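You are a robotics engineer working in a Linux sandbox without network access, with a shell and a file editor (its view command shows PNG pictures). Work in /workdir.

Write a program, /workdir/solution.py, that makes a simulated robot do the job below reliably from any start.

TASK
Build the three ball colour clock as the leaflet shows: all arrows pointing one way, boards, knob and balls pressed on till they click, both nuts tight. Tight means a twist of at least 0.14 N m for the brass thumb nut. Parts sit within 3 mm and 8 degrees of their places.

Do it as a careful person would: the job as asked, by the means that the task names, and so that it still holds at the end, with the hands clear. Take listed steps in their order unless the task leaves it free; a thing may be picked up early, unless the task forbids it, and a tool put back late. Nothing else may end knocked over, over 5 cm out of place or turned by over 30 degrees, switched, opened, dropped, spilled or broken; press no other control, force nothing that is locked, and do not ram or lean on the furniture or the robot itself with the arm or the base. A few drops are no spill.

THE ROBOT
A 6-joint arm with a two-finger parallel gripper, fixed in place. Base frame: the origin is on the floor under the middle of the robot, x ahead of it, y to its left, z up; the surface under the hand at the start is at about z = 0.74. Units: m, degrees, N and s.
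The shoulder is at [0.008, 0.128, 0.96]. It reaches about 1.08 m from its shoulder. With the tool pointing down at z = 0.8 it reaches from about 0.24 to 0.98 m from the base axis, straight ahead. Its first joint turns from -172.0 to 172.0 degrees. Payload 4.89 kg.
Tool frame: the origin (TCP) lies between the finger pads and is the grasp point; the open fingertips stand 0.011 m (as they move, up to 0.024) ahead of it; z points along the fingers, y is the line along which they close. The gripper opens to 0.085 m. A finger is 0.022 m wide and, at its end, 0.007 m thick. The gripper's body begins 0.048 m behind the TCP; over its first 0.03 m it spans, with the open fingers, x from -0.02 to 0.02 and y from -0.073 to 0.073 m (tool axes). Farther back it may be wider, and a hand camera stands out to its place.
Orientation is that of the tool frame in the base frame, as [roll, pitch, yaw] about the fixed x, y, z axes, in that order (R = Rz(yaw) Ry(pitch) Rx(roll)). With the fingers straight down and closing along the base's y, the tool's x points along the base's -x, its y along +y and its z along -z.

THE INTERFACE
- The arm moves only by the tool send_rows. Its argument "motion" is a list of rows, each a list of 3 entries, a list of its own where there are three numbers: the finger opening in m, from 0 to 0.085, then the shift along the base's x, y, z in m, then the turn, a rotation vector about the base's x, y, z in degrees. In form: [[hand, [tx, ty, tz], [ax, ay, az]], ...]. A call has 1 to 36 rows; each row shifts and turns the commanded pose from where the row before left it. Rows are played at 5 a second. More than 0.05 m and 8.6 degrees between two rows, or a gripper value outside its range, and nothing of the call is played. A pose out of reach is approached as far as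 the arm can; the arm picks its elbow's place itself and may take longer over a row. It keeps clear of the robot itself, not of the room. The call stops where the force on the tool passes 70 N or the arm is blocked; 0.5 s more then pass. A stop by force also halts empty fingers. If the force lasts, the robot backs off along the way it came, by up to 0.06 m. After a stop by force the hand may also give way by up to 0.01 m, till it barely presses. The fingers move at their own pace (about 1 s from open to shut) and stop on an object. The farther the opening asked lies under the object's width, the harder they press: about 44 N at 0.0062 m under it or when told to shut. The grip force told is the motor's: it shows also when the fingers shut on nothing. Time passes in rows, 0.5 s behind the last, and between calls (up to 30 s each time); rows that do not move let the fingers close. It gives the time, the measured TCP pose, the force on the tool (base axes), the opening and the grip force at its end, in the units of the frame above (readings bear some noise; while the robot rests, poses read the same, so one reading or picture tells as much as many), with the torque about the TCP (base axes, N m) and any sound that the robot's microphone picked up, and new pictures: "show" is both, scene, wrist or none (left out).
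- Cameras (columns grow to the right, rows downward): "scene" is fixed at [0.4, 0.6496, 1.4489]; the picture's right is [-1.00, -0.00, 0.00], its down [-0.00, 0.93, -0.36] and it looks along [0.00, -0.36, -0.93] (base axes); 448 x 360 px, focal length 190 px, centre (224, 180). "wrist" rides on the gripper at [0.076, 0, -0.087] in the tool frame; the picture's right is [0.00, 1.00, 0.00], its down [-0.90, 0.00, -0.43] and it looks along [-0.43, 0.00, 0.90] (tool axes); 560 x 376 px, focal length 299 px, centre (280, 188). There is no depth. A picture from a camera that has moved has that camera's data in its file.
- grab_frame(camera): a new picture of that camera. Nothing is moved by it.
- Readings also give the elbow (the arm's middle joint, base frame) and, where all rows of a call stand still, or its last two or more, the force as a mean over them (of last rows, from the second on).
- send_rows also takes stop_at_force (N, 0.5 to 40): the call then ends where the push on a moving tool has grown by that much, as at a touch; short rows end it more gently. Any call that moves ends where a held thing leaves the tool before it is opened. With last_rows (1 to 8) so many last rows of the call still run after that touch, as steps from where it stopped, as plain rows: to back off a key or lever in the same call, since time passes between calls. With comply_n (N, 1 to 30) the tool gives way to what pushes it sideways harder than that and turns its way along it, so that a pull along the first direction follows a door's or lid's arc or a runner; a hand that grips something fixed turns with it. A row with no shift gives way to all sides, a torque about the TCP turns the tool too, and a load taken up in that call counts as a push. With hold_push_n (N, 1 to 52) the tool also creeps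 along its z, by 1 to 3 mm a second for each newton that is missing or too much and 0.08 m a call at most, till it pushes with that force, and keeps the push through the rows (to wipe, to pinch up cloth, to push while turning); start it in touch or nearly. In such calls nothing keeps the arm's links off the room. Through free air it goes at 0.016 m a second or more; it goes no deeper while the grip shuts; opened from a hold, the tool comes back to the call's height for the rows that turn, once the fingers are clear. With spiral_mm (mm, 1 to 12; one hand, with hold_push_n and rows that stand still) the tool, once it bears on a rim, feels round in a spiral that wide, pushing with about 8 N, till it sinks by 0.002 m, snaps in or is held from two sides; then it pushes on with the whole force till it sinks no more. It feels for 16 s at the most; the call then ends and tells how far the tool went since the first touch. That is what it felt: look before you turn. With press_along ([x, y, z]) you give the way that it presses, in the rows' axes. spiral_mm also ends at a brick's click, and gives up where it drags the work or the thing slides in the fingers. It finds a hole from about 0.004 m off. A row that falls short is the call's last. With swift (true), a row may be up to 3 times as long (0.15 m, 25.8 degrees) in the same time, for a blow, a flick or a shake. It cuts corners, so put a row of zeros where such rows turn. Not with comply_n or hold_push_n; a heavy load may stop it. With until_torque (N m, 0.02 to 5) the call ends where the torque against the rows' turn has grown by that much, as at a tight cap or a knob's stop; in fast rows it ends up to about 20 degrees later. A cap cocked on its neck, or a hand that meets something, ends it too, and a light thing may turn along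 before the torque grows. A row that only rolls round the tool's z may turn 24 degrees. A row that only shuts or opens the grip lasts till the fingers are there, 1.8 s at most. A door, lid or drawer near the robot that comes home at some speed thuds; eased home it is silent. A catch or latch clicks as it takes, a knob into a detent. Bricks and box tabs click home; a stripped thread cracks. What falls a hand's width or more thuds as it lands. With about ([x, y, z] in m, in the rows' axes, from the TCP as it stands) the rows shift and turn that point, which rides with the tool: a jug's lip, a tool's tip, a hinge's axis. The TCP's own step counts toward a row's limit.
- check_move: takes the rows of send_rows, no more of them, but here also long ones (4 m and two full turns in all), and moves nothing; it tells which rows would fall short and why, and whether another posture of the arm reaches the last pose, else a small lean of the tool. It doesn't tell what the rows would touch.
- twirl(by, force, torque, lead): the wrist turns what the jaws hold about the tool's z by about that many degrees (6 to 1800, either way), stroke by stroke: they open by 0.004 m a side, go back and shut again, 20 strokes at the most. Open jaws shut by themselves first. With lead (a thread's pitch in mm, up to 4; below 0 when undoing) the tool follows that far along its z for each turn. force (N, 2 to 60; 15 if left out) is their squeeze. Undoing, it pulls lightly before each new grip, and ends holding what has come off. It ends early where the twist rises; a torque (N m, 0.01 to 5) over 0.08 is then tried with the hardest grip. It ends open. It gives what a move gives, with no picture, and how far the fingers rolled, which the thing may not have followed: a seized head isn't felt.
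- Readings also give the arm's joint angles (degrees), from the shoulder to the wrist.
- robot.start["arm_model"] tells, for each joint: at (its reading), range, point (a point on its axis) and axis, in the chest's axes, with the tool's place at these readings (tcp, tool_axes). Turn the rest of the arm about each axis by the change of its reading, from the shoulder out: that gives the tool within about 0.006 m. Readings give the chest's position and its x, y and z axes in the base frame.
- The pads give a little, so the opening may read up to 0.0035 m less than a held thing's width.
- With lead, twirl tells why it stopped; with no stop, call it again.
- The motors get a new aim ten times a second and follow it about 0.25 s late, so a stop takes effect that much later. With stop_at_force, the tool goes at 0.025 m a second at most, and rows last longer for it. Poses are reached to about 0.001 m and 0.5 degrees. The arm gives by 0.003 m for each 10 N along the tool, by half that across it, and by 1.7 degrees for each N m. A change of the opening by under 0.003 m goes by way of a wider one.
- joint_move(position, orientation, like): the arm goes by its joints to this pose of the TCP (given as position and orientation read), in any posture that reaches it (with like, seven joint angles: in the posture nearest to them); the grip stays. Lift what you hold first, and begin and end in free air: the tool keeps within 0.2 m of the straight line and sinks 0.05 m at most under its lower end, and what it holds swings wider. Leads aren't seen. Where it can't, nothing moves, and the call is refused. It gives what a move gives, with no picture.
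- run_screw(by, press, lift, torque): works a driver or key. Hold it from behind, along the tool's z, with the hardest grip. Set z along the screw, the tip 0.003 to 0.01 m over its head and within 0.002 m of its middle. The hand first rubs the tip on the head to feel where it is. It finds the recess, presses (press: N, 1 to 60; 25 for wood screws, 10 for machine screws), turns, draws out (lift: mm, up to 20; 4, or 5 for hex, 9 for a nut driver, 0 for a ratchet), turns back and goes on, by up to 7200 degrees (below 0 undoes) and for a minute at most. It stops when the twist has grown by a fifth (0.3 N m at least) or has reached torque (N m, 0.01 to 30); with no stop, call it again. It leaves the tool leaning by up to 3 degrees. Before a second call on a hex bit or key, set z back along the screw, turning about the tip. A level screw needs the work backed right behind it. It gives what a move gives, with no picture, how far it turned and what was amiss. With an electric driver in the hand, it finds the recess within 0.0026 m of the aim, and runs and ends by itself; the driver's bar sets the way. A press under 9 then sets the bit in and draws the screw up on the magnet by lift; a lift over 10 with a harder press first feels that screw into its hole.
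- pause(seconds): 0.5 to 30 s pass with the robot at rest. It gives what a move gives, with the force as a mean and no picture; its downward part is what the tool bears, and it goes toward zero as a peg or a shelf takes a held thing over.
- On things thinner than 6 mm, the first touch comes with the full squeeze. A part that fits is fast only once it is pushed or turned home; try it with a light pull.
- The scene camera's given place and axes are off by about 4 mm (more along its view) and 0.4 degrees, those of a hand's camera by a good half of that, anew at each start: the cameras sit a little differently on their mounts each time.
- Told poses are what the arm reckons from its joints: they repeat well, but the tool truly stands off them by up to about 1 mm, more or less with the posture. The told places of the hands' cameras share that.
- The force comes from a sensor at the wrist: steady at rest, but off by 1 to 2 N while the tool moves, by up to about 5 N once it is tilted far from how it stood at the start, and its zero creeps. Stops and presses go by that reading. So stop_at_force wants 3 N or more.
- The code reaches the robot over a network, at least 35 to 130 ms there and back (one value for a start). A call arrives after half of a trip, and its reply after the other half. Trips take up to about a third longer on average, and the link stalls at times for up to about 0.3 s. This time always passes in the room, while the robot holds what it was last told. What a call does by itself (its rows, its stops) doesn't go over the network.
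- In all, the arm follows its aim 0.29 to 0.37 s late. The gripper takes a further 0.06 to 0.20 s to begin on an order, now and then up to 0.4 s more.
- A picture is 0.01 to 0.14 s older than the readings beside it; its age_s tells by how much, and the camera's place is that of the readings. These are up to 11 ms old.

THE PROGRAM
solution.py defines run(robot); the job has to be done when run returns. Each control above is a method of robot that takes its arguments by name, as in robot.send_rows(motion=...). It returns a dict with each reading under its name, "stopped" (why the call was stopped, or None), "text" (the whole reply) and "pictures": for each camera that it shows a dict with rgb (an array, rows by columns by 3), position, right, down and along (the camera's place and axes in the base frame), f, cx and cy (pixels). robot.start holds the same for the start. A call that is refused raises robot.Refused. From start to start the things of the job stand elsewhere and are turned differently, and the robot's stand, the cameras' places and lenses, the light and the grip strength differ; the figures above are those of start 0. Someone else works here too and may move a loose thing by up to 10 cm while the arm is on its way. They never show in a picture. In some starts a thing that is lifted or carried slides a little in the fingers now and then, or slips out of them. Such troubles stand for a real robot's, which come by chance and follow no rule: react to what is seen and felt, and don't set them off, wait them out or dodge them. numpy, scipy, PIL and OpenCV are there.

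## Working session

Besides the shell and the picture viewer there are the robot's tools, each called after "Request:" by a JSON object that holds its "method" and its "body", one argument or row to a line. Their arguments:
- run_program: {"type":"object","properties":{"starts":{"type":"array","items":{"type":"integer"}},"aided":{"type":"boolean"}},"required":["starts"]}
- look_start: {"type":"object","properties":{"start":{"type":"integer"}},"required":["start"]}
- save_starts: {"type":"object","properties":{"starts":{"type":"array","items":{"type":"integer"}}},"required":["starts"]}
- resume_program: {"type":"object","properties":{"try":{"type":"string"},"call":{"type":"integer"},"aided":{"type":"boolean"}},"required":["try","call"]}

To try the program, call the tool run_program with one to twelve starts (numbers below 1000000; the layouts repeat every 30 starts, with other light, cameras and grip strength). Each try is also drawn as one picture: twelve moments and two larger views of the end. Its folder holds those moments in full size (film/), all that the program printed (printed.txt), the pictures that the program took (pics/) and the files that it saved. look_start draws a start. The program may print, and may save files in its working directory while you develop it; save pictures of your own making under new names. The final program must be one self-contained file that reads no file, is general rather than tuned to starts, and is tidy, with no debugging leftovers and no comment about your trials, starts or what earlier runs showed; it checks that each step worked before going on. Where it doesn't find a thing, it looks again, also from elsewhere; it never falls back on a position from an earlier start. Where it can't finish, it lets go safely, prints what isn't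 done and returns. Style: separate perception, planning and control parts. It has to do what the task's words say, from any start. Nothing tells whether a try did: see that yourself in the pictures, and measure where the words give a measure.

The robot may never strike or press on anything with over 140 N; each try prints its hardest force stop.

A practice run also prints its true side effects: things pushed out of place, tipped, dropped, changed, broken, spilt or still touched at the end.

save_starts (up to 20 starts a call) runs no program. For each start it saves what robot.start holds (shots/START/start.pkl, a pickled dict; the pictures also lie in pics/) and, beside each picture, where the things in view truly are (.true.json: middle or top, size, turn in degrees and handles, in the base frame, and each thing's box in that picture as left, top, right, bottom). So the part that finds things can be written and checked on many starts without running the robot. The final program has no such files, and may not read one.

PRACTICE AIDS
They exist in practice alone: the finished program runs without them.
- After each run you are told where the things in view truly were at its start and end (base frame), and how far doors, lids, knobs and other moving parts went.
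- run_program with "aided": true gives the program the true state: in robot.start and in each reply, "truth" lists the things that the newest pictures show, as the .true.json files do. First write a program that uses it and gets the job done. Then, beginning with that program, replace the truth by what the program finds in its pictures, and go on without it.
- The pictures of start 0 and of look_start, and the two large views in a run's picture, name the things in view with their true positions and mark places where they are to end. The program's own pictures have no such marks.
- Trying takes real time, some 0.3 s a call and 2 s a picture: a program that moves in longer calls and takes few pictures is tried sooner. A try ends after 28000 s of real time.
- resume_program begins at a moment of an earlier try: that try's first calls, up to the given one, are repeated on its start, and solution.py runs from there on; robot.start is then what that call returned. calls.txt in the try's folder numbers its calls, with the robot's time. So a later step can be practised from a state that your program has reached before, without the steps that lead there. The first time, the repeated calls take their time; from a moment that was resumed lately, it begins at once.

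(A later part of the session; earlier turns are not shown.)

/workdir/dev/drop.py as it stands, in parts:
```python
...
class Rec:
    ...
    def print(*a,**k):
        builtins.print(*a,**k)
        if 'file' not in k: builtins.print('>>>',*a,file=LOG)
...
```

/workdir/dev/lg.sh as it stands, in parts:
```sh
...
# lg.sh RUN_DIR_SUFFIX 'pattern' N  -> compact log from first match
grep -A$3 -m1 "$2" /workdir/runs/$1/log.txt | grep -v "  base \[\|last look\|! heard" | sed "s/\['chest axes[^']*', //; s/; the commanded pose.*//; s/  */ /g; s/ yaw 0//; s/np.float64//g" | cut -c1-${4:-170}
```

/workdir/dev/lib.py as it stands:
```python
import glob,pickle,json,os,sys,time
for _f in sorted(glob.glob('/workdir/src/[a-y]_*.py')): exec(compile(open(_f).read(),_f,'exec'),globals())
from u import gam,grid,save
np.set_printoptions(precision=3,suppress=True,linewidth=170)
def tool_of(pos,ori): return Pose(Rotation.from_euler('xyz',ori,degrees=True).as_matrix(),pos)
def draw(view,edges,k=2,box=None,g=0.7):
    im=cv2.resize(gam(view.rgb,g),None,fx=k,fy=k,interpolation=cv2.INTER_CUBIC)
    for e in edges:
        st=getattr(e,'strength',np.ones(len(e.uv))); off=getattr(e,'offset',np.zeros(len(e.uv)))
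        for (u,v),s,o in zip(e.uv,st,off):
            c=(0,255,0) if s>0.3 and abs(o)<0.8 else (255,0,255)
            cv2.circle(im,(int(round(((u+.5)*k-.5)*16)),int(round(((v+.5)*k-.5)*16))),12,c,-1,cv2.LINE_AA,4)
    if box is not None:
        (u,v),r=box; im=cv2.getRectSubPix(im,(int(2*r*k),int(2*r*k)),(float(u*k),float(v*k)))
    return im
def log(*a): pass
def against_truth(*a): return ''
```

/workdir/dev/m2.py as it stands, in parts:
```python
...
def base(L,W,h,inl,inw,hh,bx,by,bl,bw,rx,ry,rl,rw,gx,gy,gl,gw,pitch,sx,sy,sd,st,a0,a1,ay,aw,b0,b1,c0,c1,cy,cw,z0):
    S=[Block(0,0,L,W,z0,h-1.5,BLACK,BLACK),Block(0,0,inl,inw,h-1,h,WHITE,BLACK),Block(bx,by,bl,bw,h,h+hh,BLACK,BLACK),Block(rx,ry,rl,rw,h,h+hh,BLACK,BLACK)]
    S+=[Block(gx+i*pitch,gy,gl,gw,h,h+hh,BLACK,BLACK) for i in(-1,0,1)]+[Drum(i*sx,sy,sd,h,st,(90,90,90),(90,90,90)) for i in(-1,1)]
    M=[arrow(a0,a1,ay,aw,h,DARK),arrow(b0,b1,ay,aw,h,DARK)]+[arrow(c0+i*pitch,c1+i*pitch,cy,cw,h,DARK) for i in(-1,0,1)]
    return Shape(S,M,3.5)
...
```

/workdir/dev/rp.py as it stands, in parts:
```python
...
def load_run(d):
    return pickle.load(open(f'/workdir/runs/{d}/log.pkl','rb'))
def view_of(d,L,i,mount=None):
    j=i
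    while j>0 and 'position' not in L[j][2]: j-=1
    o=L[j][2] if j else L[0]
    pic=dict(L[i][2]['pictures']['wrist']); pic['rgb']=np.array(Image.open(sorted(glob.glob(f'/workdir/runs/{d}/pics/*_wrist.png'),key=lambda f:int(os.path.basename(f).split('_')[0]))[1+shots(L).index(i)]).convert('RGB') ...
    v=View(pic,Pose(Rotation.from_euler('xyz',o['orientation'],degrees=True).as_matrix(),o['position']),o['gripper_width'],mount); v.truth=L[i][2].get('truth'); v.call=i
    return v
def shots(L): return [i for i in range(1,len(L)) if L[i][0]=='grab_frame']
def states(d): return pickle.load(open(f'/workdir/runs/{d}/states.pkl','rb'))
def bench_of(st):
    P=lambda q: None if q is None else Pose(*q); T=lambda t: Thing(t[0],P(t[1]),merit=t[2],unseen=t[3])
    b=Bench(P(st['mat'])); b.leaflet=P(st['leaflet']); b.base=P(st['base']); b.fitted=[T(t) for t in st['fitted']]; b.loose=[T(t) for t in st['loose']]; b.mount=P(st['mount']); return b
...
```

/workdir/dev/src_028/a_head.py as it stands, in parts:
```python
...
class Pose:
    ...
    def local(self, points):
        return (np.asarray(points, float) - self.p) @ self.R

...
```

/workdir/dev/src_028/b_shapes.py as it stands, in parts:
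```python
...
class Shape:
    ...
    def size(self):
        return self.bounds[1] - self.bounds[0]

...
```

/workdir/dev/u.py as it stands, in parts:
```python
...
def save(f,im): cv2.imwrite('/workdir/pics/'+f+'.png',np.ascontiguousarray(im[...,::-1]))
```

```bash
cd /workdir; cat src/f_find.py; cat dev/rp.py
```

```text
# ======================================================================== perception: finding things

class Chart:
    """A picture laid flat: what a view shows of a level rectangle about a pose, x to the right and y down the rows."""

    def __init__(self, view, frame, size, step):
        self.frame, self.step = frame, step
        self.half = (np.round(np.asarray(size) / step) - 1) / 2
        grid = np.stack(np.meshgrid(*(np.arange(2 * h + 1) for h in self.half)), -1)
        points = self.point(grid)
        self.pixels = view.pixel(points)
        self.rgb = view.sample(self.pixels)
        self.seen = view.shows(points, 1)

    def point(self, uv):
        xy = (np.asarray(uv, float) - self.half) * self.step
        return self.frame(np.concatenate([xy, np.zeros_like(xy[..., :1])], -1))


def warmth(rgb):
    """High on wood, low on what is grey or white."""
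    return (rgb[..., 0] - rgb[..., 2]) / (rgb.sum(-1) + 20)


def lightness(rgb):
    return np.log(rgb.sum(-1) + 20)


def find_outline(charts, feature, contrast, length, width, yaws=range(0, 180, 3)):
    """The level rectangle over whose edges a feature rises most, going outward, with a score of 1 at the most.

    Of a rectangle with no width only the edge on its -y side counts.
    """
    chart, found = charts[0], []
    maps = [np.where(c.seen, feature(c.rgb), np.nan).astype(np.float32) for c in charts]
    n, m = int(round(length / chart.step / 2)), int(round(width / chart.step / 2))
    for yaw in yaws:
        spin = cv2.getRotationMatrix2D(tuple(chart.half), float(yaw), 1.0)
        spun = np.array([cv2.warpAffine(f, spin, f.shape[::-1], borderValue=float("nan")) for f in maps])
        score = np.zeros(spun.shape[1:], np.float32)
        for axis, half, offset in ((0, n, m), (1, m, n))[:2 if m else 1]:
            rise = np.clip((np.roll(spun, -2, axis + 1) - np.roll(spun, 2, axis + 1)) / contrast, -1, 1)
            rise = np.nansum(rise, 0) / np.maximum(np.isfinite(rise).sum(0), 1)
            along = ndimage.uniform_filter1d(rise, 2 * half + 1, 1 - axis, mode="constant") * half
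            score += ndimage.shift(along, np.eye(2)[axis] * -offset, order=0) if m else 0
            score -= ndimage.shift(along, np.eye(2)[axis] * offset, order=0)
        v, u = np.unravel_index(score.argmax(), score.shape)
        found.append((score[v, u] / (2 * (n + m) if m else n), yaw, cv2.invertAffineTransform(spin) @ [u, v, 1]))
    score, yaw, uv = max(found, key=lambda f: f[0])
    return float(score), flat_pose(chart.point(uv), chart.frame.yaw + yaw)


def find_mat(views):
    """The mat's pose, or None."""
    charts = [Chart(view, flat_pose([0.45, 0.2, TABLE_HEIGHT + MAT_TOP]), (1.8, 1.8), 0.006) for view in views]
    score, pose = find_outline(charts, warmth, 0.1, 0.64, 0.28)
    if pose.R[:, 1] @ pose.p < 0:
        pose = pose @ flat_pose([0, 0, 0], 180)
    found = fit(SHAPES["mat"], pose.shifted(-MAT_TOP * Z), views, [10, 10, 0.1, 0.02, 0.02, 2], (6, 4, 2, 1.5))
    return found.pose if score > 0.6 else None


def find_leaflet(views, mat):
    """The pose of the leaflet's page, or None: its foot is a pale line on the wood behind the mat."""
    charts = [Chart(view, mat @ flat_pose([0, 0.27, 0]), (0.9, 0.26), 0.004) for view in views]
    score, foot = find_outline(charts, warmth, 0.06, 0.42, 0.0, range(-24, 25, 2))
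    page = foot @ Pose(turn(LEAFLET_LEAN * X))
    found = fit(SHAPES["page"], page, views, [30, 10, 1, 1, 0.3, 3], (12, 8, 4, 2), axes=foot.R)
    return found.pose if score > 0.5 else None


def find_base(views, mat):
    """The base's pose, or None: it is a white plate, and its sockets tell which way round it lies."""
    charts = [Chart(view, mat @ flat_pose([0, 0.03, 0.018]), (0.8, 0.56), 0.002) for view in views]
    plate = find_outline(charts, lambda rgb: -lightness(rgb), 0.4, 0.209, 0.116)[1].shifted(-0.01 * Z)
    found = max((fit(SHAPES["base"], plate @ flat_pose([0, 0, 0], yaw), views, [8, 8, 1, 0.5, 0.5, 3], (6, 4, 2, 1.5))
                 for yaw in (0, 180)), key=lambda f: f.support)
    return found.pose if found.support > 0.35 else None


def silhouette(view, things, floor):
    """The pixels that these things cover."""
    mask = np.zeros(view.rgb.shape[:2], np.uint8)
    for thing in things:
        for solid in thing.shape.solids:
            points = thing.pose(solid.skin(0.012))
            points[:, 2] = np.maximum(points[:, 2], floor)
            points = points[view.camera.local(points)[:, 2] > 0.02]
            if len(points) > 2:
                cv2.fillConvexPoly(mask, cv2.convexHull(np.round(view.pixel(points)).astype(np.int32)), 1)
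    return mask > 0


def grown(mask, pixels):
    return cv2.dilate(mask.astype(np.uint8), np.ones((2 * pixels + 1,) * 2, np.uint8)) > 0


def opened(mask, size):
    return cv2.morphologyEx(mask.astype(np.uint8), cv2.MORPH_OPEN, np.ones((size, size))) > 0


def closed(mask, size):
    return cv2.morphologyEx(mask.astype(np.uint8), cv2.MORPH_CLOSE, np.ones((size, size))) > 0


def oddness(rgb, behind, grain=0.11):
    """Over 1 where a pixel is neither its background nor a shadow on it."""
    change = np.log(rgb + 12) - np.log(behind + 12)
    lighter = change.mean(-1)
    tint = np.linalg.norm(change - lighter[..., None], axis=-1)
    return np.maximum(tint / (grain + 0.15 * np.maximum(-lighter, 0)), np.maximum(lighter / 0.2, -lighter / 0.6))


class Backdrop:
    """What a view would show of the bare mat and table, and which of its pixels stand out from that."""

    def __init__(self, view, bench):
        self.view = view
        uv = np.stack(np.meshgrid(*(np.arange(n) for n in view.size)), -1)
        top, low = (np.abs(bench.mat.local(view.at_height(uv, bench.table + z)) - [0, y, 0])
                    for z, y in ((MAT_TOP, 0), (0, 0.15)))
        mat = (top[..., :2] < [0.32, 0.14]).all(-1)
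        table = (low[..., :2] < [0.57, 0.343]).all(-1) & ~mat
        known = [bench.fittings()] + bench.clock()
        known += [] if bench.leaflet is None else [Thing("leaflet", bench.leaflet)]
        fingers = cv2.resize(view.fingers, tuple(view.size), interpolation=cv2.INTER_NEAREST) < 1
        self.bare = (mat | table) & ~grown(silhouette(view, known, bench.table), 2) & ~grown(fingers, 4)
        slab = silhouette(view, [Thing("slab", bench.mat)], bench.table)
        seam = grown(slab, 3) & grown(~mat, 3)
        shades = np.log(cv2.GaussianBlur(view.smooth, (0, 0), 0.8) + 12)
        self.sharp = np.linalg.norm(np.gradient(shades, axis=(0, 1)), axis=(0, 3)) > 0.07
        layers = [self._smooth(mask & self.bare & ~seam, colour) for mask, colour in ((mat, GREY), (table, WOOD))]
        self.behind = np.where(mat[..., None], *layers)
        self.light = self.behind / np.where(mat[..., None], GREY, WOOD).astype(np.float32)
        self.evened = view.smooth / self.light
        odd = oddness(view.smooth, self.behind, np.where(mat, 0.075, 0.11))
        odd[seam] = np.min([oddness(view.smooth[seam], (s * layers[0][seam] + (1 - s) * layers[1][seam]) * shade)
                            for s in (0, 0.5, 1) for shade in (1, 0.45)], 0)
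        self.odd = closed(opened((odd > 1) & self.bare, 3), 5)

    def recall(self, earlier, base, bench):
        """Lets pixels of the clock stand out where they differ from an earlier view, in which the base stood so."""
        view = self.view
        uv = np.stack(np.meshgrid(*(np.arange(n) for n in view.size)), -1)
        points = base(bench.base.local(view.at_height(uv, bench.base.p[2] + 0.015)))
        now, then = np.log(view.smooth + 25), np.log(earlier.sample(earlier.pixel(points)) + 25)
        then += np.median(now - then, (0, 1))
        change = np.maximum(now - cv2.dilate(then, None), cv2.erode(then, None) - now).max(-1)
        clock = grown(silhouette(view, bench.clock(), bench.table), 2) & view.shows(view.at_height(uv, bench.table))
        self.bare |= clock
        self.odd |= closed(opened(clock & (change > 0.07), 2), 9)

    def _smooth(self, mask, nominal):
        """The colour of one surface all over the picture, with the things on it left out."""
        rgb, mask = self.view.smooth[::4, ::4], mask[::4, ::4]
        typical = np.median(rgb[mask], 0) if mask.sum() > 30 else np.array(nominal, np.float32) * rgb.mean() / 130
        colour = np.broadcast_to(typical, rgb.shape)
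        tinted = oddness(rgb, typical * rgb.sum(-1, keepdims=True) / typical.sum()) > 1.5
        busy = grown(self.sharp, 4)[::4, ::4] | tinted
        for sigmas in ((14,), (14, 7), (7, 4), (4,)):
            weight = (mask & ~busy).astype(np.float32)[..., None]
            for sigma in sigmas:
                blurred, trust = cv2.GaussianBlur(np.dstack([rgb * weight, weight]), (0, 0), sigma), 0.5 / sigma ** 2
                colour = (blurred[..., :3] + trust * colour) / (blurred[..., 3:] + trust)
            busy = grown(mask & (oddness(rgb, colour) > 0.9), 1)
        return cv2.resize(colour.astype(np.float32), tuple(self.view.size))

    def spots(self, things, floor):
        """The patches that stand out and are none of these things: their middles, areas (m2) and pixels."""
        left = self.odd & ~grown(silhouette(self.view, things, floor), 3)
        labels, count = ndimage.label(opened(left, 4))
        found = []
        for i in range(1, count + 1):
            pixels = np.argwhere(labels == i)[:, ::-1]
            middle = self.view.at_height(pixels.mean(0), floor + 0.013)
            depth = self.view.camera.local(middle)[2]
            area = len(pixels) * (depth / self.view.f) ** 2 * depth / np.linalg.norm(middle - self.view.eye)
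            if area > 70e-6 and self.sharp[labels == i].sum() > 1.5 * np.sqrt(len(pixels)):
                found.append((middle, area, pixels))
        return sorted(found, key=lambda f: -f[1])


def lying(kind, R, point, floor):
    """A part turned by R, with its middle over a point and its lowest corner at this height."""
    shape = SHAPES[kind]
    pose = Pose(R, point - R @ shape.middle)
    return pose.shifted((floor - pose(shape.skin)[:, 2].min()) * Z)


def stances(kind, point, bench, upset):
    """The ways in which a part may lie at a point: upright, on the level or on the mat's edge; or else upset."""
    floors = bench.floors(point)
    yaws = [turn(Z * yaw) for yaw in range(0, 360, 8 if kind == "blue" else 12 if kind in BOARDS else 15)]
    turns = yaws if kind in BOARDS else [np.eye(3)]
    if upset:
        sideways = [yaw @ turn(roll * X) for yaw in yaws for roll in ((90, 270) if kind in BOARDS else (90,))]
        leaning = [yaw @ turn(roll * X) for yaw in yaws[::2] for roll in (45, 135) if kind in ROUND]
        turns = (sideways + leaning + [R @ turn(180 * X) for R in turns]) * (kind != "ball")
    poses = [lying(kind, R, point, floor) for R in turns for floor in floors]
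    place = bench.mat.local(point)[:2]
    for axis in np.flatnonzero(np.abs(np.abs(place) - [0.32, 0.14]) < 0.5 * SHAPES[kind].size[0] + 0.01):
        hinge = np.cross(Z, bench.mat.R[:, axis] * np.sign(place[axis]))
        leans = () if upset or kind == "ball" else (10,) if kind == "blue" else (17, 34) if kind in BOARDS else (20, 45)
        poses += [lying(kind, turn(hinge * lean) @ R, point, bench.table) for R in turns for lean in leans]
        if floors[0] > bench.table and kind not in BOARDS:
            poses += [lying(kind, R, point, bench.table) for R in turns]
    return poses


def painted(view, shape, pose):
    """A small picture of a shape: its pixels, which of them it covers, and their colours."""
    corners = view.pixel(pose(shape.skin))
    uv = np.stack(np.meshgrid(*(np.arange(a - 1, b + 2) for a, b in
                                zip(np.floor(corners.min(0)), np.ceil(corners.max(0))))), -1)
    depth, colour = shape.cast(pose.local(view.eye), view.ray(uv.reshape(-1, 2)) @ pose.R)
    return uv, np.isfinite(depth).reshape(uv.shape[:2]), colour.reshape(*uv.shape[:2], 3)


def sweep(shape, pose, views, slack):
    """Slides a shape level by up to slack, to where the pictures' edges run as its own; gives a score and the pose."""
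    middle, score, count = pose(shape.middle), 0.0, 0
    step = max(1.4 * min(np.linalg.norm(view.eye - middle) / view.f for view in views), slack / 12)
    shifts = np.stack(np.meshgrid(*[spread(-slack, slack, step)] * 2, 0), -1).reshape(-1, 3)
    for view in views:
        edges = Edges(view, shape, pose)
        if len(edges.uv):
            some = slice(None, None, 1 + len(edges.uv) // 90)
            moves = (view.pixel(middle + shifts) - view.pixel(middle)).astype(np.float32)
            (u, v), uv = edges.normal[some].T, edges.uv[some].astype(np.float32)
            grid = [uv[:, i] + moves[:, i, None] for i in (0, 1)]
            grain = [cv2.remap(term, *grid, cv2.INTER_LINEAR) for term in view.grain]
            score, count = score + grain[0] @ (u * u - v * v) + grain[1] @ (2 * u * v), count + len(u)
    return (score.max() / count, pose.shifted(shifts[score.argmax()])) if count else (0.0, pose)


def kinship(seen, drawn):
    """Whether pixels have these colours on the whole, from 0 to 1; glare may have washed them out."""
    tints = [(c - c.mean(1, keepdims=True)).mean(0) / (c.mean() + 20) for c in (seen, drawn)]
    faded = np.clip(tints[0] @ tints[1] / (tints[1] @ tints[1] + 1e-3), 0.3 if seen.mean() < 130 else 0.0, 1.5)
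    miss = np.linalg.norm(tints[0] - faded * tints[1]) / (0.15 + 0.15 * np.linalg.norm(tints[0]))
    return float(np.exp(-0.5 * miss ** 2) * np.clip(0.6 + faded, 0, 1) ** (np.linalg.norm(tints[1]) > 0.2))


def likeness(backdrop, thing):
    """How well a thing's colours and extent agree with a view, from 0 to 1."""
    view = backdrop.view
    uv, covered, colour = painted(view, thing.shape, thing.pose)
    plain = covered & (view.sample(uv, backdrop.bare.astype(np.float32)) > 0.5)
    if plain.sum() > max(20, 0.3 * covered.sum()):
        covered, filled = plain, view.sample(uv, backdrop.odd.astype(np.float32))[plain].mean()
    elif covered.sum() > 20 and view.shows(thing.middle):
        filled = 0.5
    else:
        return 0.5
    return kinship(view.sample(uv, backdrop.evened)[covered], colour[covered]) * (0.4 + 0.6 * filled)


def settle(kind, pose, views, bench, others=()):
    """Fits a loose part to the views, and lays it level unless they show it leaning."""
    shape, loose = SHAPES[kind], (1e-3 if kind == "ball" else 8)
    reaches = (9, 6, 4, 2) if kind in ("ball", "bar", "blue") else (4, 3, 2, 1.5)
    found = fit(shape, pose, views, [6, 6, 2.5, loose, loose, 10], reaches, others=others)
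    axis = found.pose.R[:, np.abs(found.pose.R[2]).argmax()]
    up = Z * np.sign(axis[2])
    middle = found.pose(shape.middle)
    flat = min((lying(kind, turn_between(axis, up) @ found.pose.R, middle, floor) for floor in bench.floors(middle)),
               key=lambda p: abs(p.p[2] - found.pose.p[2]))
    if angle(axis, up) < 16 and abs(flat(shape.middle)[2] - middle[2]) < 0.004:
        level_fit = fit(shape, flat, views, [3, 3, 0.2, 0.05, 0.05, 5], (2.5, 1.5), others=others)
        if level_fit.support > found.support - 0.03:
            return level_fit
    return found


def judge(kind, pose, backdrops, bench):
    """A part fitted from this first guess, with its merit from 0 to 1."""
    near = [t for t in bench.clock() if t.shape.distance(t.pose.local([pose.p]))[0] < 0.045]
    found = settle(kind, pose, [b.view for b in backdrops], bench, near)
    thing = Thing(kind, found.pose)
    thing.merit = found.support * np.sqrt(np.mean([likeness(b, thing) for b in backdrops])) * (found.count > 15)
    thing.merit *= np.clip(1.4 - bench.sunk(thing) / 0.005, 0, 1)
    return thing


def recognise(spot, backdrops, bench, kinds, enough, tumbled=ROUND):
    """The part that best explains a spot in the first of these views; or None. Tumbled kinds may lie upset."""
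    point, _, pixels = spot
    first, views = backdrops[0], [b.view for b in backdrops]
    colours = first.evened[pixels[:, 1], pixels[:, 0]]
    extent = np.ptp(first.view.at_height(pixels, point[2]), axis=0).max()
    chances = {}
    for kind in kinds:
        _, covered, colour = painted(first.view, SHAPES[kind], lying(kind, np.eye(3), point, bench.table))
        share, kin = covered.sum() / len(pixels), kinship(colours, colour[covered])
        if share < 0.5 or share < 5 and kin > 0.02:
            chances[kind] = (kin + 0.05) * min(share, 1 / share)
    kinds = sorted(chances, key=chances.get, reverse=True)
    best, best_rank = None, 0.0
    for kind, upset in [(kind, False) for kind in kinds] + [(kind, True) for kind in kinds if kind in tumbled]:
        slack = np.clip(abs(extent - SHAPES[kind].size[0]) / 2, 0.008, 0.03)
        matches = [sweep(SHAPES[kind], pose, views[:2], slack) for pose in stances(kind, point, bench, upset)]
        matches.sort(key=lambda m: -m[0] * usual(m[1]))
        for score, pose in matches[:3]:
            if score > 0.75 * matches[0][0] and likeness(first, Thing(kind, pose)) > 0.06:
                thing = judge(kind, pose, backdrops, bench)
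                explained = grown(silhouette(first.view, [thing], 0), 2)[pixels[:, 1], pixels[:, 0]].mean()
                rank = thing.merit * min(1.0, explained + 0.1) * usual(thing.pose)
                best, best_rank = (thing, rank) if rank > best_rank else (best, best_rank)
        if best_rank > enough:
            break
    return best


def usual(pose):
    """Parts mostly stand upright, or else lie flat: a weight in favour of that."""
    return 1.0 if pose.tilt < 3 else 0.92 if abs(wrap(4 * pose.tilt)) < 100 else 0.86


def settle_bar(pose, views, bench):
    """Fits the bar from several rolls about its length, and lays it flat if it lies so."""
    shape = SHAPES["bar"]
    rough = fit(shape, pose, views, [6, 6, 4, 8, 3, 3], (8, 5, 3), axes=pose.R).pose
    rolled = [rough.turned(turn(roll * rough.R[:, 0]), rough(0.003 * Z)) for roll in (0, -9, 9, -17, 17)]
    fits = [fit(shape, start, views, [3, 3, 2, 3, 2, 2], (3, 2, 1.5), axes=start.R) for start in rolled]
    found = max(fits, key=lambda f: f.support)
    flat = lying("bar", turn(Z * found.pose.yaw), found.pose(shape.middle), bench.ground(found.pose.p))
    if found.pose.tilt < 2.5 and abs(flat.p[2] - found.pose.p[2]) < 0.002:
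        found = fit(shape, flat, views, [3, 3, 0.03, 0.01, 0.01, 2], (2.5, 1.5))
    return Thing("bar", found.pose, merit=found.support * (found.count > 100))


def find_bar(backdrops, bench):
    """The bar, or None: it is a dark strip that may lie level or slope from a rail or the mat's edge."""
    views = [b.view for b in backdrops]
    charts = [Chart(view, bench.mat @ flat_pose([0, 0.06, 0.017]), (1.1, 0.52), 0.003) for view in views]
    for chart, backdrop in zip(charts, backdrops):
        chart.seen &= backdrop.view.sample(chart.pixels, backdrop.bare.astype(np.float32)) > 0.5
    strips = [find_outline(some, lightness, 0.35, 0.216, 0.038) for some in [charts] + [[c] for c in charts]]
    fits = []
    for _, strip in sorted(strips, key=lambda s: -s[0])[:3]:
        high = [(lift, slope) for lift in (0.012, 0.024) for slope in (0, -7, 7) if bench.over_base(strip.p)]
        for lift, slope in [(0.001, 0), (-0.012, 0), (-0.004, 5), (-0.004, -5)] + high:
            pose = (strip @ Pose(turn(slope * Y))).shifted(lift * Z)
            fits.append(fit(SHAPES["bar"], pose, views, [8, 8, 5, 10, 4, 3], (8, 5, 3, 2, 1.5), axes=strip.R))
    found = settle_bar(max(fits, key=lambda f: f.support * (f.count > 100)).pose, views, bench)
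    return found if found.merit > 0.4 else None


def find_parts(backdrops, bench, kinds, known=(), tumbled=ROUND, region=(0 * Z, np.inf)):
    """The loose parts in these views, other than those known; the region is a middle and a radius."""
    found = []
    for backdrop in backdrops:
        tried = []
        while True:
            spots = [spot for spot in backdrop.spots([*known, *found], bench.table)
                     if gap(spot[0], region[0]) < region[1] and all(gap(spot[0], p) > 0.006 for p in tried)]
            if not spots:
                break
            point = spots[0][0]
            tried.append(point)
            others = sorted((b for b in backdrops if b is not backdrop and b.view.shows(point, 12)),
                            key=lambda b: np.linalg.norm(b.view.eye - point))
            thing = recognise(spots[0], [backdrop] + others[:2], bench, kinds, 0.56, tumbled)
            if thing and thing.merit > 0.3 and all(t.shape.distance(t.pose.local([thing.middle]))[0] > 0.004
                                                   for t in [*known, *found]):
                found.append(thing)
    return found


def examine(backdrops, bench, guess, known=(), tumbled=ROUND):
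    """The part that lies where one was thought to be, recognised afresh in each of these close views."""
    if guess.kind == "bar":
        bar = settle_bar(guess.pose, [b.view for b in backdrops], bench)
        return bar if bar.merit > 0.55 else max(bar, find_bar(backdrops, bench) or bar, key=lambda t: t.merit)
    found = [judge(guess.kind, guess.pose, backdrops, bench)]
    for backdrop in backdrops:
        aim = backdrop.view.pixel(guess.middle)
        spots = [s for s in backdrop.spots(known, bench.table) if np.linalg.norm(s[2] - aim, axis=1).min() < 12]
        if spots and max(t.merit for t in found) < 0.62:
            in_turn = [backdrop] + [b for b in backdrops if b is not backdrop]
            found += filter(None, [recognise(spots[0], in_turn, bench, bench.small_kinds(), 0.66, tumbled)])
    best = max(found, key=lambda t: t.merit * usual(t.pose) * t.shape.size[0] ** 0.25)
    if best.kind in BOARDS:
        reverse = judge(best.kind, best.pose @ flat_pose([0, 0, 0], 180), backdrops, bench)
        best, worse = sorted((best, reverse), key=lambda t: -t.merit)
        best.merit = min(best.merit, 0.42 + 2 * (best.merit - worse.merit))
    elif best.kind in ("knob", "nut"):
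        over = best.pose.turned(turn(180 * best.pose.R[:, 0]), best.middle)
        starts = [over] + [over.shifted(0.004 * over.R[:, 2] * way) for way in (-1, 1) if best.kind == "nut"]
        ends = [best] + [judge(best.kind, pose, backdrops, bench) for pose in starts]
        best = max(ends, key=lambda t: t.merit + 0.15 * any(shows_bore(b.view, t) for b in backdrops))
    return best


def shows_bore(view, thing):
    """Whether a view shows the dark hole in a knob's foot where it should be."""
    if thing.kind != "knob" or angle(view.eye - thing.pose.p, -thing.pose.R[:, 2]) > 75:
        return False
    hole, rim = (lightness(view.sample(view.pixel(thing.pose(ring(0 * Z, r * MM, 1.0)[0])))) for r in (1.2, 5.7))
    return np.percentile(rim, 25) - np.median(hole) > 0.15


def is_there(backdrops, bench, thing):
    """Whether a part is still where it was, as far as these views can tell."""
    seeing = [b for b in backdrops if b.view.shows(thing.middle, 15)]
    return not seeing or judge(thing.kind, thing.pose, seeing, bench).merit > 0.28


def find_hole(views, centre):
    """The direction of a ball's hole, a dark disc, from its centre; None if no view shows it."""
    radius, best, found = SHAPES["ball"].solids[0].radius, 0.2, None
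    holes = unit(Block(0, 0, 30, 30, -15, 15).skin(0.0008))
    u = unit(np.cross(holes, [0.31, 0.83, 0.07]))[:, None]
    a = np.radians(np.arange(0, 360, 30))[:, None]
    around = np.cos(a) * u + np.sin(a) * np.cross(holes[:, None], u)
    for view in views:
        toward = unit(view.eye - centre)
        near = holes @ toward > np.cos(np.radians(66))
        rings = [holes[near, None] * np.cos(r) + around[near] * np.sin(r) for r in np.radians([6, 12, 20.5])]
        shade = [lightness(view.sample(view.pixel(centre + radius * ring_))) for ring_ in rings]
        rim = np.where(rings[2] @ toward > 0.3, shade[2] - shade[1], np.nan)
        contrast = np.minimum(np.nanpercentile(rim, 20, axis=1), np.median(shade[2], 1) - shade[0].mean(1))
        if contrast.max() > best:
            best, found = contrast.max(), holes[near][contrast.argmax()]
    return found


DIRECTIONS = unit(Block(0, 0, 30, 30, -15, 15).skin(0.003))


def with_hole(ball, before, views):
    """A ball turned as its hole lies, by these views and by what was known of it before.

    A ball that is put down nearly on its hole settles on it.
    """
    R, unseen = (before.pose.R, before.unseen) if before.kind == "ball" else (np.eye(3), None)
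    hole = find_hole(views, ball.pose.p)
    toward = np.array([unit(view.eye - ball.pose.p) for view in views])
    if hole is not None:
        R, unseen = turn_between(-Z, hole), None
    elif unseen is not None:
        unseen = unseen[(unseen @ R.T @ toward.T).max(1) < np.cos(np.radians(55))]
        if not len(unseen):
            R, unseen = np.eye(3), None
    elif (toward @ -R[:, 2]).max() > np.cos(np.radians(45)) or angle(R[:, 2], Z) < 10:
        R = np.eye(3)
    return Thing("ball", Pose(R, ball.pose.p), merit=ball.merit, unseen=unseen)


def find_held(view, held):
    """How a part really sits in the fingers, which centre it but may let it slide; with the picture's support."""
    fits, spin = [], 1e-3 if held.kind == "ball" else 1
    slides = [(0, 0, 0), (0, 4, 0), (0, -3, 0), (4, 0, 0), (-4, 0, 0), (0, 8, 0)]
    for x, z, roll in slides + [(0, 2, roll) for roll in (-10, 10, -22, 22) if held.kind != "ball"]:
        pose = held.pose.turned(turn(roll * Y), held.middle).shifted(np.array([x, 0, z]) * MM)
        found = fit(held.shape, view.tool @ pose, [view], [1.5, 0.4, 0.8, spin, 3 * spin, 1.5 * spin], (5, 3, 2, 1.5),
                    axes=view.tool.R)
        fits.append((found.support - (0.12 if roll else 0.06 if x or z else 0.0), found))
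        if fits[0][0] > 0.55:
            break
    best = max(fits, key=lambda f: f[0])[1]
    return view.tool.inverse() @ best.pose, best.support


def is_reversed(view, held):
    """Whether a held board looks more as if it pointed the other way."""
    return find_held(view, held.at(held.pose @ flat_pose([0, 0, 0], 180)))[1] > find_held(view, held)[1] + 0.04


def find_seated(views, bench, thing, entry):
    """Fits a part that should be on its seat, but may stand as high over it as where it enters."""
    loose, fits = 1e-3 if thing.kind == "ball" else 3, []
    for height in np.arange(0, entry + 0.002, 0.004):
        fits.append(fit(thing.shape, thing.pose.shifted(height * Z), views, [3, 3, 3, loose, loose, 4],
                        (6, 4, 2.5, 1.5), others=bench.clock()))
        if fits[0].support > 0.6:
            break
    best = max(fits, key=lambda f: f.support + 0.06 * (f is fits[0]))
    kin = [kinship(view.sample(uv)[covered], colour[covered]) for view in views
           for uv, covered, colour in [painted(view, thing.shape, best.pose)] if covered.any()]
    return Thing(thing.kind, best.pose, merit=best.support * min(1.0, 0.5 + 2 * max(kin, default=0.0)))


def is_missing(view, bench, thing):
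    """Whether a view shows the place of a part of the clock, but not the part."""
    found = fit(thing.shape, thing.pose, [view], [1, 1, 0.3, 0.1, 0.1, 1], (2.5, 1.5), others=bench.clock())
    return found.count > 25 and found.support < 0.4


def track_base(views, bench, doubt, others=()):
    """Fits the base, with the parts on it, to new views."""
    whole = Group([Thing("base", Pose())] + bench.fitted)
    reaches = (4, 2.5, 1.5) if doubt < 2 else (12, 8, 4, 2.5, 1.5)
    return fit(whole, bench.base, views, [doubt, doubt, 0.1 * doubt, 0.05 * doubt, 0.05 * doubt, doubt / 2], reaches,
               others=others)


from lib import *
from PIL import Image
import json
def load_run(d):
    return pickle.load(open(f'/workdir/runs/{d}/log.pkl','rb'))
def view_of(d,L,i,mount=None):
    j=i
    while j>0 and 'position' not in L[j][2]: j-=1
    o=L[j][2] if j else L[0]
    pic=dict(L[i][2]['pictures']['wrist']); pic['rgb']=np.array(Image.open(sorted(glob.glob(f'/workdir/runs/{d}/pics/*_wrist.png'),key=lambda f:int(os.path.basename(f).split('_')[0]))[1+shots(L).index(i)]).convert('RGB'))
    v=View(pic,Pose(Rotation.from_euler('xyz',o['orientation'],degrees=True).as_matrix(),o['position']),o['gripper_width'],mount); v.truth=L[i][2].get('truth'); v.call=i
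    return v
def shots(L): return [i for i in range(1,len(L)) if L[i][0]=='grab_frame']
def states(d): return pickle.load(open(f'/workdir/runs/{d}/states.pkl','rb'))
def bench_of(st):
    P=lambda q: None if q is None else Pose(*q); T=lambda t: Thing(t[0],P(t[1]),merit=t[2],unseen=t[3])
    b=Bench(P(st['mat'])); b.leaflet=P(st['leaflet']); b.base=P(st['base']); b.fitted=[T(t) for t in st['fitted']]; b.loose=[T(t) for t in st['loose']]; b.mount=P(st['mount']); return b
def pose_at(L,i):
    while i>0 and 'position' not in L[i][2]: i-=1
    o=L[i][2] if i else L[0]; return tool_of(o['position'],o['orientation'])
def show(L,a,b):
    for i in range(a,min(b+1,len(L))):
        n,k,o=L[i]
        if n=='grab_frame': print(i,'grab'); continue
        m=k.get('motion',[]); 
        print(i,{x:y for x,y in k.items() if x!='motion'} or '',len(m),np.round(np.sum([r[1] for r in m],0)*1000) if m else '',np.round(np.sum([r[2] for r in m],0)) if m else '','p',np.round(o['position'],3),np.round(o['orientation']),'F',o['ft_force'],'w',o['gripper_width'],'j',np.round(np.delete(o['joint angles'],2)),(o['stopped'] or '')[:45],' | '.join(l[:200] for l in o['text'].split('\n') if 'reach' in l or l.startswith('heard')))
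```

```bash
cd /workdir; ls runs/029_start165 runs/029_start165/film | head -40; cat > dev/q1.py <<'E'
from rp import *
for s,kind in ((165,'knob'),(156,'spacer'),(154,'knob')):
    d='029_start%d'%s; L=load_run(d); st=states(d)
    b=bench_of(st[-1] if isinstance(st,list) else st[max(st)])
    print(s,'mat',b.mat.p.round(3),round(b.mat.yaw),'base',b.mat.local(b.base.p).round(3), 'leaflet', b.mat.local(b.leaflet.p).round(3))
    last=None
    for i in range(1,len(L)):
        t=L[i][2].get('truth') if isinstance(L[i][2],dict) else None
        if not t: continue
        here=[(x['name'],tuple(np.round(b.mat.local(np.array(x.get('middle') or x.get('top'))),2))) for x in t if kind in x['name']]
        if here and here!=last:
            print('  ',i,here); last=here
E
cd dev; export OMP_NUM_THREADS=1; python3 q1.py 2>&1 | sed 's/np.float64//g' | cut -c1-200 | tail -70
```

```text
runs/029_start165:
calls.txt
film
film.png
log.pkl
log.txt
pics
printed.txt
solution.py
states.pkl

runs/029_start165/film:
00_0s.png
01_34s.png
02_74s.png
03_114s.png
04_145s.png
05_188s.png
06_241s.png
07_301s.png
08_378s.png
09_537s.png
10_673s.png
11_801s.png
   615 [('orange setting knob', ((nan), (nan), (nan)))]
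   616 [('orange setting knob', ((nan), (nan), (nan)))]
   617 [('orange setting knob', ((nan), (nan), (nan)))]
   618 [('orange setting knob', ((nan), (nan), (nan)))]
   619 [('orange setting knob', ((nan), (nan), (nan)))]
   620 [('orange setting knob', ((nan), (nan), (nan)))]
   665 [('orange setting knob', ((nan), (nan), (nan)))]
   666 [('orange setting knob', ((nan), (nan), (nan)))]
   687 [('orange setting knob', ((nan), (nan), (nan)))]
   688 [('orange setting knob', ((nan), (nan), (nan)))]
   691 [('orange setting knob', ((nan), (nan), (nan)))]
   692 [('orange setting knob', ((nan), (nan), (nan)))]
   705 [('orange setting knob', ((nan), (nan), (nan)))]
   706 [('orange setting knob', ((nan), (nan), (nan)))]
   719 [('orange setting knob', ((nan), (nan), (nan)))]
   720 [('orange setting knob', ((nan), (nan), (nan)))]
   723 [('orange setting knob', ((nan), (nan), (nan)))]
   724 [('orange setting knob', ((nan), (nan), (nan)))]
   725 [('orange setting knob', ((nan), (nan), (nan)))]
   726 [('orange setting knob', ((nan), (nan), (nan)))]
   731 [('orange setting knob', ((nan), (nan), (nan)))]
   732 [('orange setting knob', ((nan), (nan), (nan)))]
   735 [('orange setting knob', ((nan), (nan), (nan)))]
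   736 [('orange setting knob', ((nan), (nan), (nan)))]
   762 [('orange setting knob', ((nan), (nan), (nan)))]
   763 [('orange setting knob', ((nan), (nan), (nan)))]
   766 [('orange setting knob', ((nan), (nan), (nan)))]
   767 [('orange setting knob', ((nan), (nan), (nan)))]
   772 [('orange setting knob', ((nan), (nan), (nan)))]
   773 [('orange setting knob', ((nan), (nan), (nan)))]
   778 [('orange setting knob', ((nan), (nan), (nan)))]
   779 [('orange setting knob', ((nan), (nan), (nan)))]
   782 [('orange setting knob', ((nan), (nan), (nan)))]
   783 [('orange setting knob', ((nan), (nan), (nan)))]
   798 [('orange setting knob', ((nan), (nan), (nan)))]
   799 [('orange setting knob', ((nan), (nan), (nan)))]
   800 [('orange setting knob', ((nan), (nan), (nan)))]
   801 [('orange setting knob', ((nan), (nan), (nan)))]
   905 [('orange setting knob', ((nan), (nan), (nan)))]
   906 [('orange setting knob', ((nan), (nan), (nan)))]
   921 [('orange setting knob', ((nan), (nan), (nan)))]
   922 [('orange setting knob', ((nan), (nan), (nan)))]
   925 [('orange setting knob', ((nan), (nan), (nan)))]
   926 [('orange setting knob', ((nan), (nan), (nan)))]
   927 [('orange setting knob', ((nan), (nan), (nan)))]
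   928 [('orange setting knob', ((nan), (nan), (nan)))]
   943 [('orange setting knob', ((nan), (nan), (nan)))]
   944 [('orange setting knob', ((nan), (nan), (nan)))]
   957 [('orange setting knob', ((nan), (nan), (nan)))]
   958 [('orange setting knob', ((nan), (nan), (nan)))]
   961 [('orange setting knob', ((nan), (nan), (nan)))]
   962 [('orange setting knob', ((nan), (nan), (nan)))]
   979 [('orange setting knob', ((nan), (nan), (nan)))]
   980 [('orange setting knob', ((nan), (nan), (nan)))]
   993 [('orange setting knob', ((nan), (nan), (nan)))]
   994 [('orange setting knob', ((nan), (nan), (nan)))]
   997 [('orange setting knob', ((nan), (nan), (nan)))]
   998 [('orange setting knob', ((nan), (nan), (nan)))]
   1005 [('orange setting knob', ((nan), (nan), (nan)))]
   1006 [('orange setting knob', ((nan), (nan), (nan)))]
   1009 [('orange setting knob', ((nan), (nan), (nan)))]
   1010 [('orange setting knob', ((nan), (nan), (nan)))]
   1013 [('orange setting knob', ((nan), (nan), (nan)))]
   1014 [('orange setting knob', ((nan), (nan), (nan)))]
   1029 [('orange setting knob', ((nan), (nan), (nan)))]
   1030 [('orange setting knob', ((nan), (nan), (nan)))]
   1031 [('orange setting knob', ((nan), (nan), (nan)))]
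   1032 [('orange setting knob', ((nan), (nan), (nan)))]
   1079 [('orange setting knob', ((nan), (nan), (nan)))]
   1080 [('orange setting knob', ((nan), (nan), (nan)))]
```

```bash
cd /workdir/dev; export OMP_NUM_THREADS=1; grep -n "def against_truth" -A14 dbg.py; python3 - <<'E'
from rp import *
L=load_run('029_start165')
print(L[0]['truth'][:2])
E
```

```text
8:def against_truth(arm, thing):
9-    if thing is None: return ''
10-    c=[t for t in arm.truth if NAMES.get(t['name'].split()[0])==thing.kind]
11-    if not c: return ''
12-    t=min(c,key=lambda t:np.linalg.norm(thing.middle-t['centre']))
13-    return 'T: %s yaw %.0f tilt %s'%(np.round((thing.middle-t['centre'])*1000,1), wrap(thing.pose.yaw-t['yaw']) if thing.kind in BOARDS+('bar',) else 0, t['tilt'])
14-def reversed_support(view, held):
15-    if held.kind not in BOARDS: return ''
16-    return 'rev %.2f'%find_held(view, held.at(held.pose @ flat_pose([0,0,0],180)))[1]
17-def keep_state(job):
18-    b=job.bench; P=lambda q: None if q is None else (q.R,q.p); T=lambda t:(t.kind,P(t.pose),t.merit,t.unseen)
19-    STATES.append(dict(call=job.arm.robot.calls,mat=P(b.mat),leaflet=P(b.leaflet),base=P(b.base),mount=P(job.arm.mount),fitted=[T(t) for t in b.fitted],loose=[T(t) for t in b.loose]))
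20-STATES=[]
21-class Rec:
22-    def __init__(s,robot): s.r=robot; s.start=robot.start; s.Refused=robot.Refused; s.log=[s.strip(robot.start)]; s.calls=0
[{'name': 'clock kit base', 'centre': [0.455, 0.679, 0.769], 'size': [0.22, 0.125, 0.043], 'yaw': -45.0, 'tilt': 0, 'foot_top_z': [0.748, 0.791]}, {'name': 'black ball bar', 'centre': [0.362, 0.585, 0.765], 'size': [0.216, 0.038, 0.014], 'yaw': -45.0, 'tilt': 0, 'foot_top_z': [0.758, 0.772]}]
```

```bash
cd /workdir/dev; export OMP_NUM_THREADS=1; cat > q1.py <<'E'
from rp import *
for s,kind in ((165,'knob'),(156,'spacer'),(154,'knob')):
    d='029_start%d'%s; L=load_run(d); st=states(d)
    b=bench_of(st[-1])
    print(s,'mat',b.mat.p.round(3),round(b.mat.yaw),'base',b.mat.local(b.base.p).round(3), 'leaflet', b.mat.local(b.leaflet.p).round(3))
    seen=set()
    for i in range(1,len(L)):
        t=L[i][2].get('truth') if isinstance(L[i][2],dict) else None
        if not t: continue
        for x in t:
            if kind in x['name']:
                k=(x['name'],tuple(np.round(b.mat.local(np.array(x['centre'])),2).tolist()))
                if k not in seen and k[1][2]<0.04: seen.add(k); print('  ',i,k,x['tilt'])
E
python3 q1.py 2>&1 | cut -c1-200 | tail -50; cd ..; rm -f pics/a.png; python3 - <<'E'
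from PIL import Image
import glob
ims=[Image.open(sorted(glob.glob('/workdir/runs/029_start%d/film/*.png'%s))[-1]).convert('RGB') for s in (165,156,154)]
print([i.size for i in ims])
W=max(i.size[0] for i in ims); H=sum(i.size[1] for i in ims)
o=Image.new('RGB',(W,H)); y=0
for i in ims: o.paste(i,(0,y)); y+=i.size[1]
o.save('/workdir/pics/a.png')
E
```

```text
165 mat [0.418 0.644 0.74 ] -45 base [0.001 0.05  0.007] leaflet [0.028 0.196 0.002]
   1 ('orange setting knob', (0.05, -0.18, 0.01)) 0
   189 ('orange setting knob', (0.04, -0.18, 0.01)) 0
   190 ('orange setting knob', (0.04, -0.18, 0.02)) 0
   194 ('orange setting knob', (0.01, -0.07, 0.03)) 0
156 mat [0.492 0.572 0.74 ] -45 base [-0.001  0.049  0.006] leaflet [-0.019  0.226  0.001]
   1 ('cream spacer', (0.08, -0.18, 0.01)) 0
   1 ('cream spacer', (0.0, -0.18, 0.01)) 0
   404 ('cream spacer', (0.08, -0.18, 0.02)) 0
   411 ('cream spacer', (-0.1, 0.08, 0.03)) 1
   434 ('cream spacer', (0.0, -0.18, 0.02)) 0
   438 ('cream spacer', (0.03, -0.09, 0.03)) 0
154 mat [0.349 0.574 0.74 ] -45 base [0.001 0.05  0.008] leaflet [0.023 0.186 0.002]
   2 ('orange setting knob', (-0.24, 0.26, 0.01)) 0
   259 ('orange setting knob', (-0.24, 0.26, 0.02)) 1
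   263 ('orange setting knob', (-0.16, 0.2, 0.01)) 89
[(640, 400), (640, 400), (640, 400)]
```

View /workdir/pics/a.png

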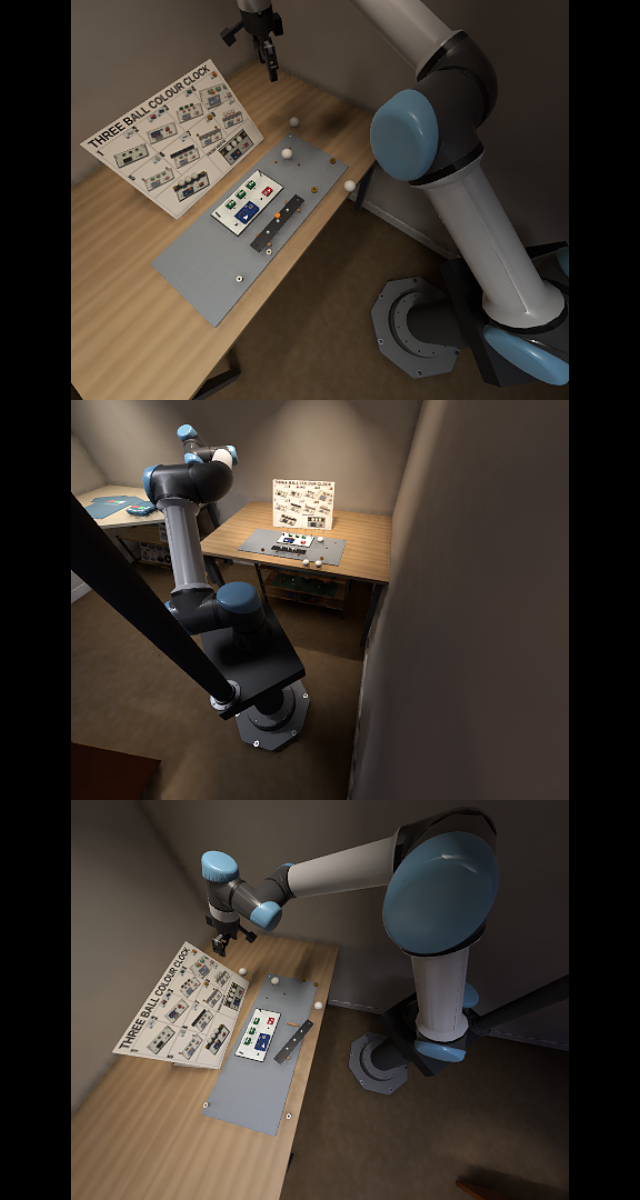

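```bash
cd /workdir; cat src/c_kit.py; cd dev; export OMP_NUM_THREADS=1; cat > q2.py <<'E'
from rp import *
ims=[]
for s,a in ((165,194),(156,438)):
    d='029_start%d'%s; L=load_run(d)
    sh=[i for i in shots(L) if i>=a][:4]
    print(s,sh)
    ims.append(np.hstack([view_of(d,L,i).rgb.astype(np.uint8) for i in sh[:3]]))
Image.fromarray(np.vstack(ims)).save('/workdir/pics/a.png')
E
rm -f ../pics/a.png; python3 q2.py
```

```text
GROUND = (125, 120, 115)
BLACK, DARK, WHITE, STEEL = (22, 22, 24), (45, 45, 45), (215, 215, 212), (150, 150, 150)
WIDE = 0.085
LENS = Pose(turn(-25.5 * Y) @ turn(90 * Z), [0.0758, 0.0, -0.0874])


def fingertip(opening):
    """How far the fingertips stand ahead of the TCP."""
    swing = (opening / 2 + 0.0005 - 0.0055) / 0.0571
    return 0.0243 - 0.0571 * (1 - np.sqrt(1 - min(swing, 0.9) ** 2)) * 0.95


def finger_shape(opening):
    half, tip = opening / 2 / MM, fingertip(opening) / MM
    solids = [Block(0, 0, 44, 100, -120, -58)]
    for side in (-1, 1):
        solids += [Block(0, side * (half + 4), 22, 8, tip - 38, tip),
                   Block(0, side * (half + 9), 16, 10, tip - 38, tip - 14),
                   Block(0, side * (half + 10), 27, 20, -100, tip - 36),
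                   Block(0, side * (half / 2 + 32), 27, 36, -100, tip - 47)]
    return Shape(solids)


def base_shape():
    headers = [(-35, -32, 59, 41), (60, -32, 23, 19)] + [(x, 30, 21, 15) for x in (-46, 0, 46)]
    solids = [Block(0, 0, 219.4, 124.6, 0, 8.4, BLACK, BLACK), Block(0, 0, 212, 119, 8.4, 10, WHITE, BLACK)]
    solids += [Block(*header, 10, 14.6, BLACK, BLACK) for header in headers]
    solids += [Drum(x, 30, 5.4, 10, 42, (90, 90, 90), (90, 90, 90)) for x in (-96, 96)]
    marks = [arrow(-88, -76.5, -32, 9, 10, DARK), arrow(26.2, 37.7, -32, 9, 10, DARK)]
    return Shape(solids, marks + [arrow(x - 3.8, x + 4.4, 14.5, 5.6, 10, DARK) for x in (-46, 0, 46)], 2.5)


def board_shape(length, width, skirt, colour, solids, marks, spacing):
    plate = [Block(0, 0, length, width, 7.7, 9.3, colour), Block(0, 0, skirt, width, 0, 7.7, BLACK, BLACK)]
    return Shape(plate + solids, marks, spacing)


GREY, WOOD = (130, 132, 138), (175, 138, 100)
BLUE, RED, GREEN, ORANGE, BRASS = (25, 50, 120), (170, 40, 50), (20, 115, 65), (205, 115, 40), (150, 110, 25)
SLAB = Block(0, 0, 640, 280, 0, 8, GREY)
FITTINGS = ([Drum(305, 125, 10, 8, 11, STEEL)] + [Block(x, -80, 10, 60, 8, 18, WOOD) for x in (-70, 70)]
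            + [Drum(x, y, 9, 8, 15, WOOD) for x, y in ((175, 85), (255, 85), (215, 10))])
SHAPES = {
    "base": base_shape(),
    "blue": board_shape(69.8, 45.7, 64, BLUE, [Block(20, 0, 12, 12, 9.3, 14, STEEL), Drum(20, 0, 5.5, 14, 24, STEEL)],
                        [arrow(-20, -3, -11.1, 13.4, 9.3, WHITE), patch(-11.7, 8, 30.4, 7, 9.3, DARK)], 1.5),
    "red": board_shape(31.9, 23.9, 28, RED, [Drum(-7, 0, 12.2, 9.3, 11.4, STEEL, STEEL)],
                       [arrow(2.5, 13.6, -4, 8.9, 9.3, WHITE), patch(7.8, 6, 5.2, 3.9, 9.3, DARK)], 1.0),
    "green": board_shape(30.8, 19.8, 26, GREEN, [Drum(-0.5, 0, 8.3, 9.3, 11.7, WHITE, STEEL)],
                         [arrow(5.7, 14.8, 0, 7.4, 9.3, WHITE), patch(-10.7, 0, 5.1, 6.4, 9.3, DARK)], 1.0),
    "knob": Shape([Drum(0, 0, 17.2, 0, 11.5, ORANGE, rims=[0]), Drum(0, 0, 16.2, 11.5, 14, ORANGE, rims=[1])],
                  [Mark(0, BLACK, disc=(0, 0, 6.5))], 1.0),
    "spacer": Shape([Drum(0, 0, 15.1, 0, 17.8, WHITE)], [Mark(z, DARK, disc=(0, 0, 6.5)) for z in (0, 17.8)], 1.0),
    "nut": Shape([Drum(0, 0, 21.1, 4.2, 14, BRASS), Drum(0, 0, 12, 0, 4.2, BRASS)],
                 [Mark(z, BLACK, disc=(0, 0, 6)) for z in (0, 14)], 1.0),
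    "bar": Shape([Block(0, 0, 216, 38, 0, 5, BLACK, BLACK)]
                 + [Drum(x, 0, d, z0, z1, top, STEEL) for x in (-46, 0, 46)
                    for d, z0, z1, top in ((9.4, 5, 11, STEEL), (6, 11, 14, WHITE))], [], 2.0),
    "peg": Shape([Drum(0, 0, 9.4, 5, 11, STEEL)], [], 0.5),
    "ball": Shape([Globe(39.7, WHITE)], [], 1.5),
    "mat": Shape([SLAB] + FITTINGS, [], 6.0),
    "slab": Shape([SLAB], [], 6.0),
    "fittings": Shape(FITTINGS, [], 6.0),
    "page": Shape([Block(0, 148.5, 420, 297, -2, 0, WHITE)], [], 8.0),
    "leaflet": Shape([Block(0, 148.5, 424, 300, -12, 3), Block(0, 90, 424, 180, -172, 3),
                      Block(0, 185, 424, 230, -12, 7), Block(0, 230, 424, 140, -12, 11)], [], 8.0),
    "back": Shape([Block(0, 400, 1200, 500, 0, 275)], [], 50.0),
    "wall": Shape([Block(675, 0, 200, 2000, -100, 900)], [], 100.0),
}
BOARDS, ROUND = ("red", "blue", "green"), ("knob", "spacer", "nut")
SMALL = BOARDS + ROUND + ("ball",)
TABLE_HEIGHT, MAT_TOP, LEAFLET_LEAN = 0.74, 0.008, 63.0


class Step:
    """A part's seat on its host, how far over the seat it first meets the host, and whether it clicks home.

    Lower than caught over its seat, the part can't be standing on top of the host.
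    """

    def __init__(self, name, kind, host, seat, entry, clicks):
        self.name, self.kind, self.host, self.clicks = name, kind, host, clicks
        self.seat, self.entry = flat_pose(np.array(seat) * MM), entry * MM
        self.caught = 0.004 if kind == "ball" else self.entry - 0.0018


SIDES = (("left", -1), ("right", 1))
ROW = (("left", -46), ("middle", 0), ("right", 46))
LEAFLET = ([Step("red board", "red", "base", (60, -32, 10), 8, True),
            Step("blue board", "blue", "base", (-35, -32, 10), 8, True)]
           + [Step(name + " green board", "green", "base", (x, 30, 10), 8, True) for name, x in ROW]
           + [Step("knob", "knob", "blue", (20, 0, 14.5), 9.5, True)]
           + [Step(name + " spacer", "spacer", "base", (96 * side, 30, 10), 33, False) for name, side in SIDES]
           + [Step("bar", "bar", "base", (0, 30, 28), 15, False)]
           + [Step(name + " nut", "nut", "base", (96 * side, 30, 33), 10, False) for name, side in SIDES]
           + [Step(name + " ball", "ball", "bar", (x, 0, 24.5), 9.5, True) for name, x in ROW])


165 [200, 202, 204, 206]
156 [444, 446, 448, 450]
```

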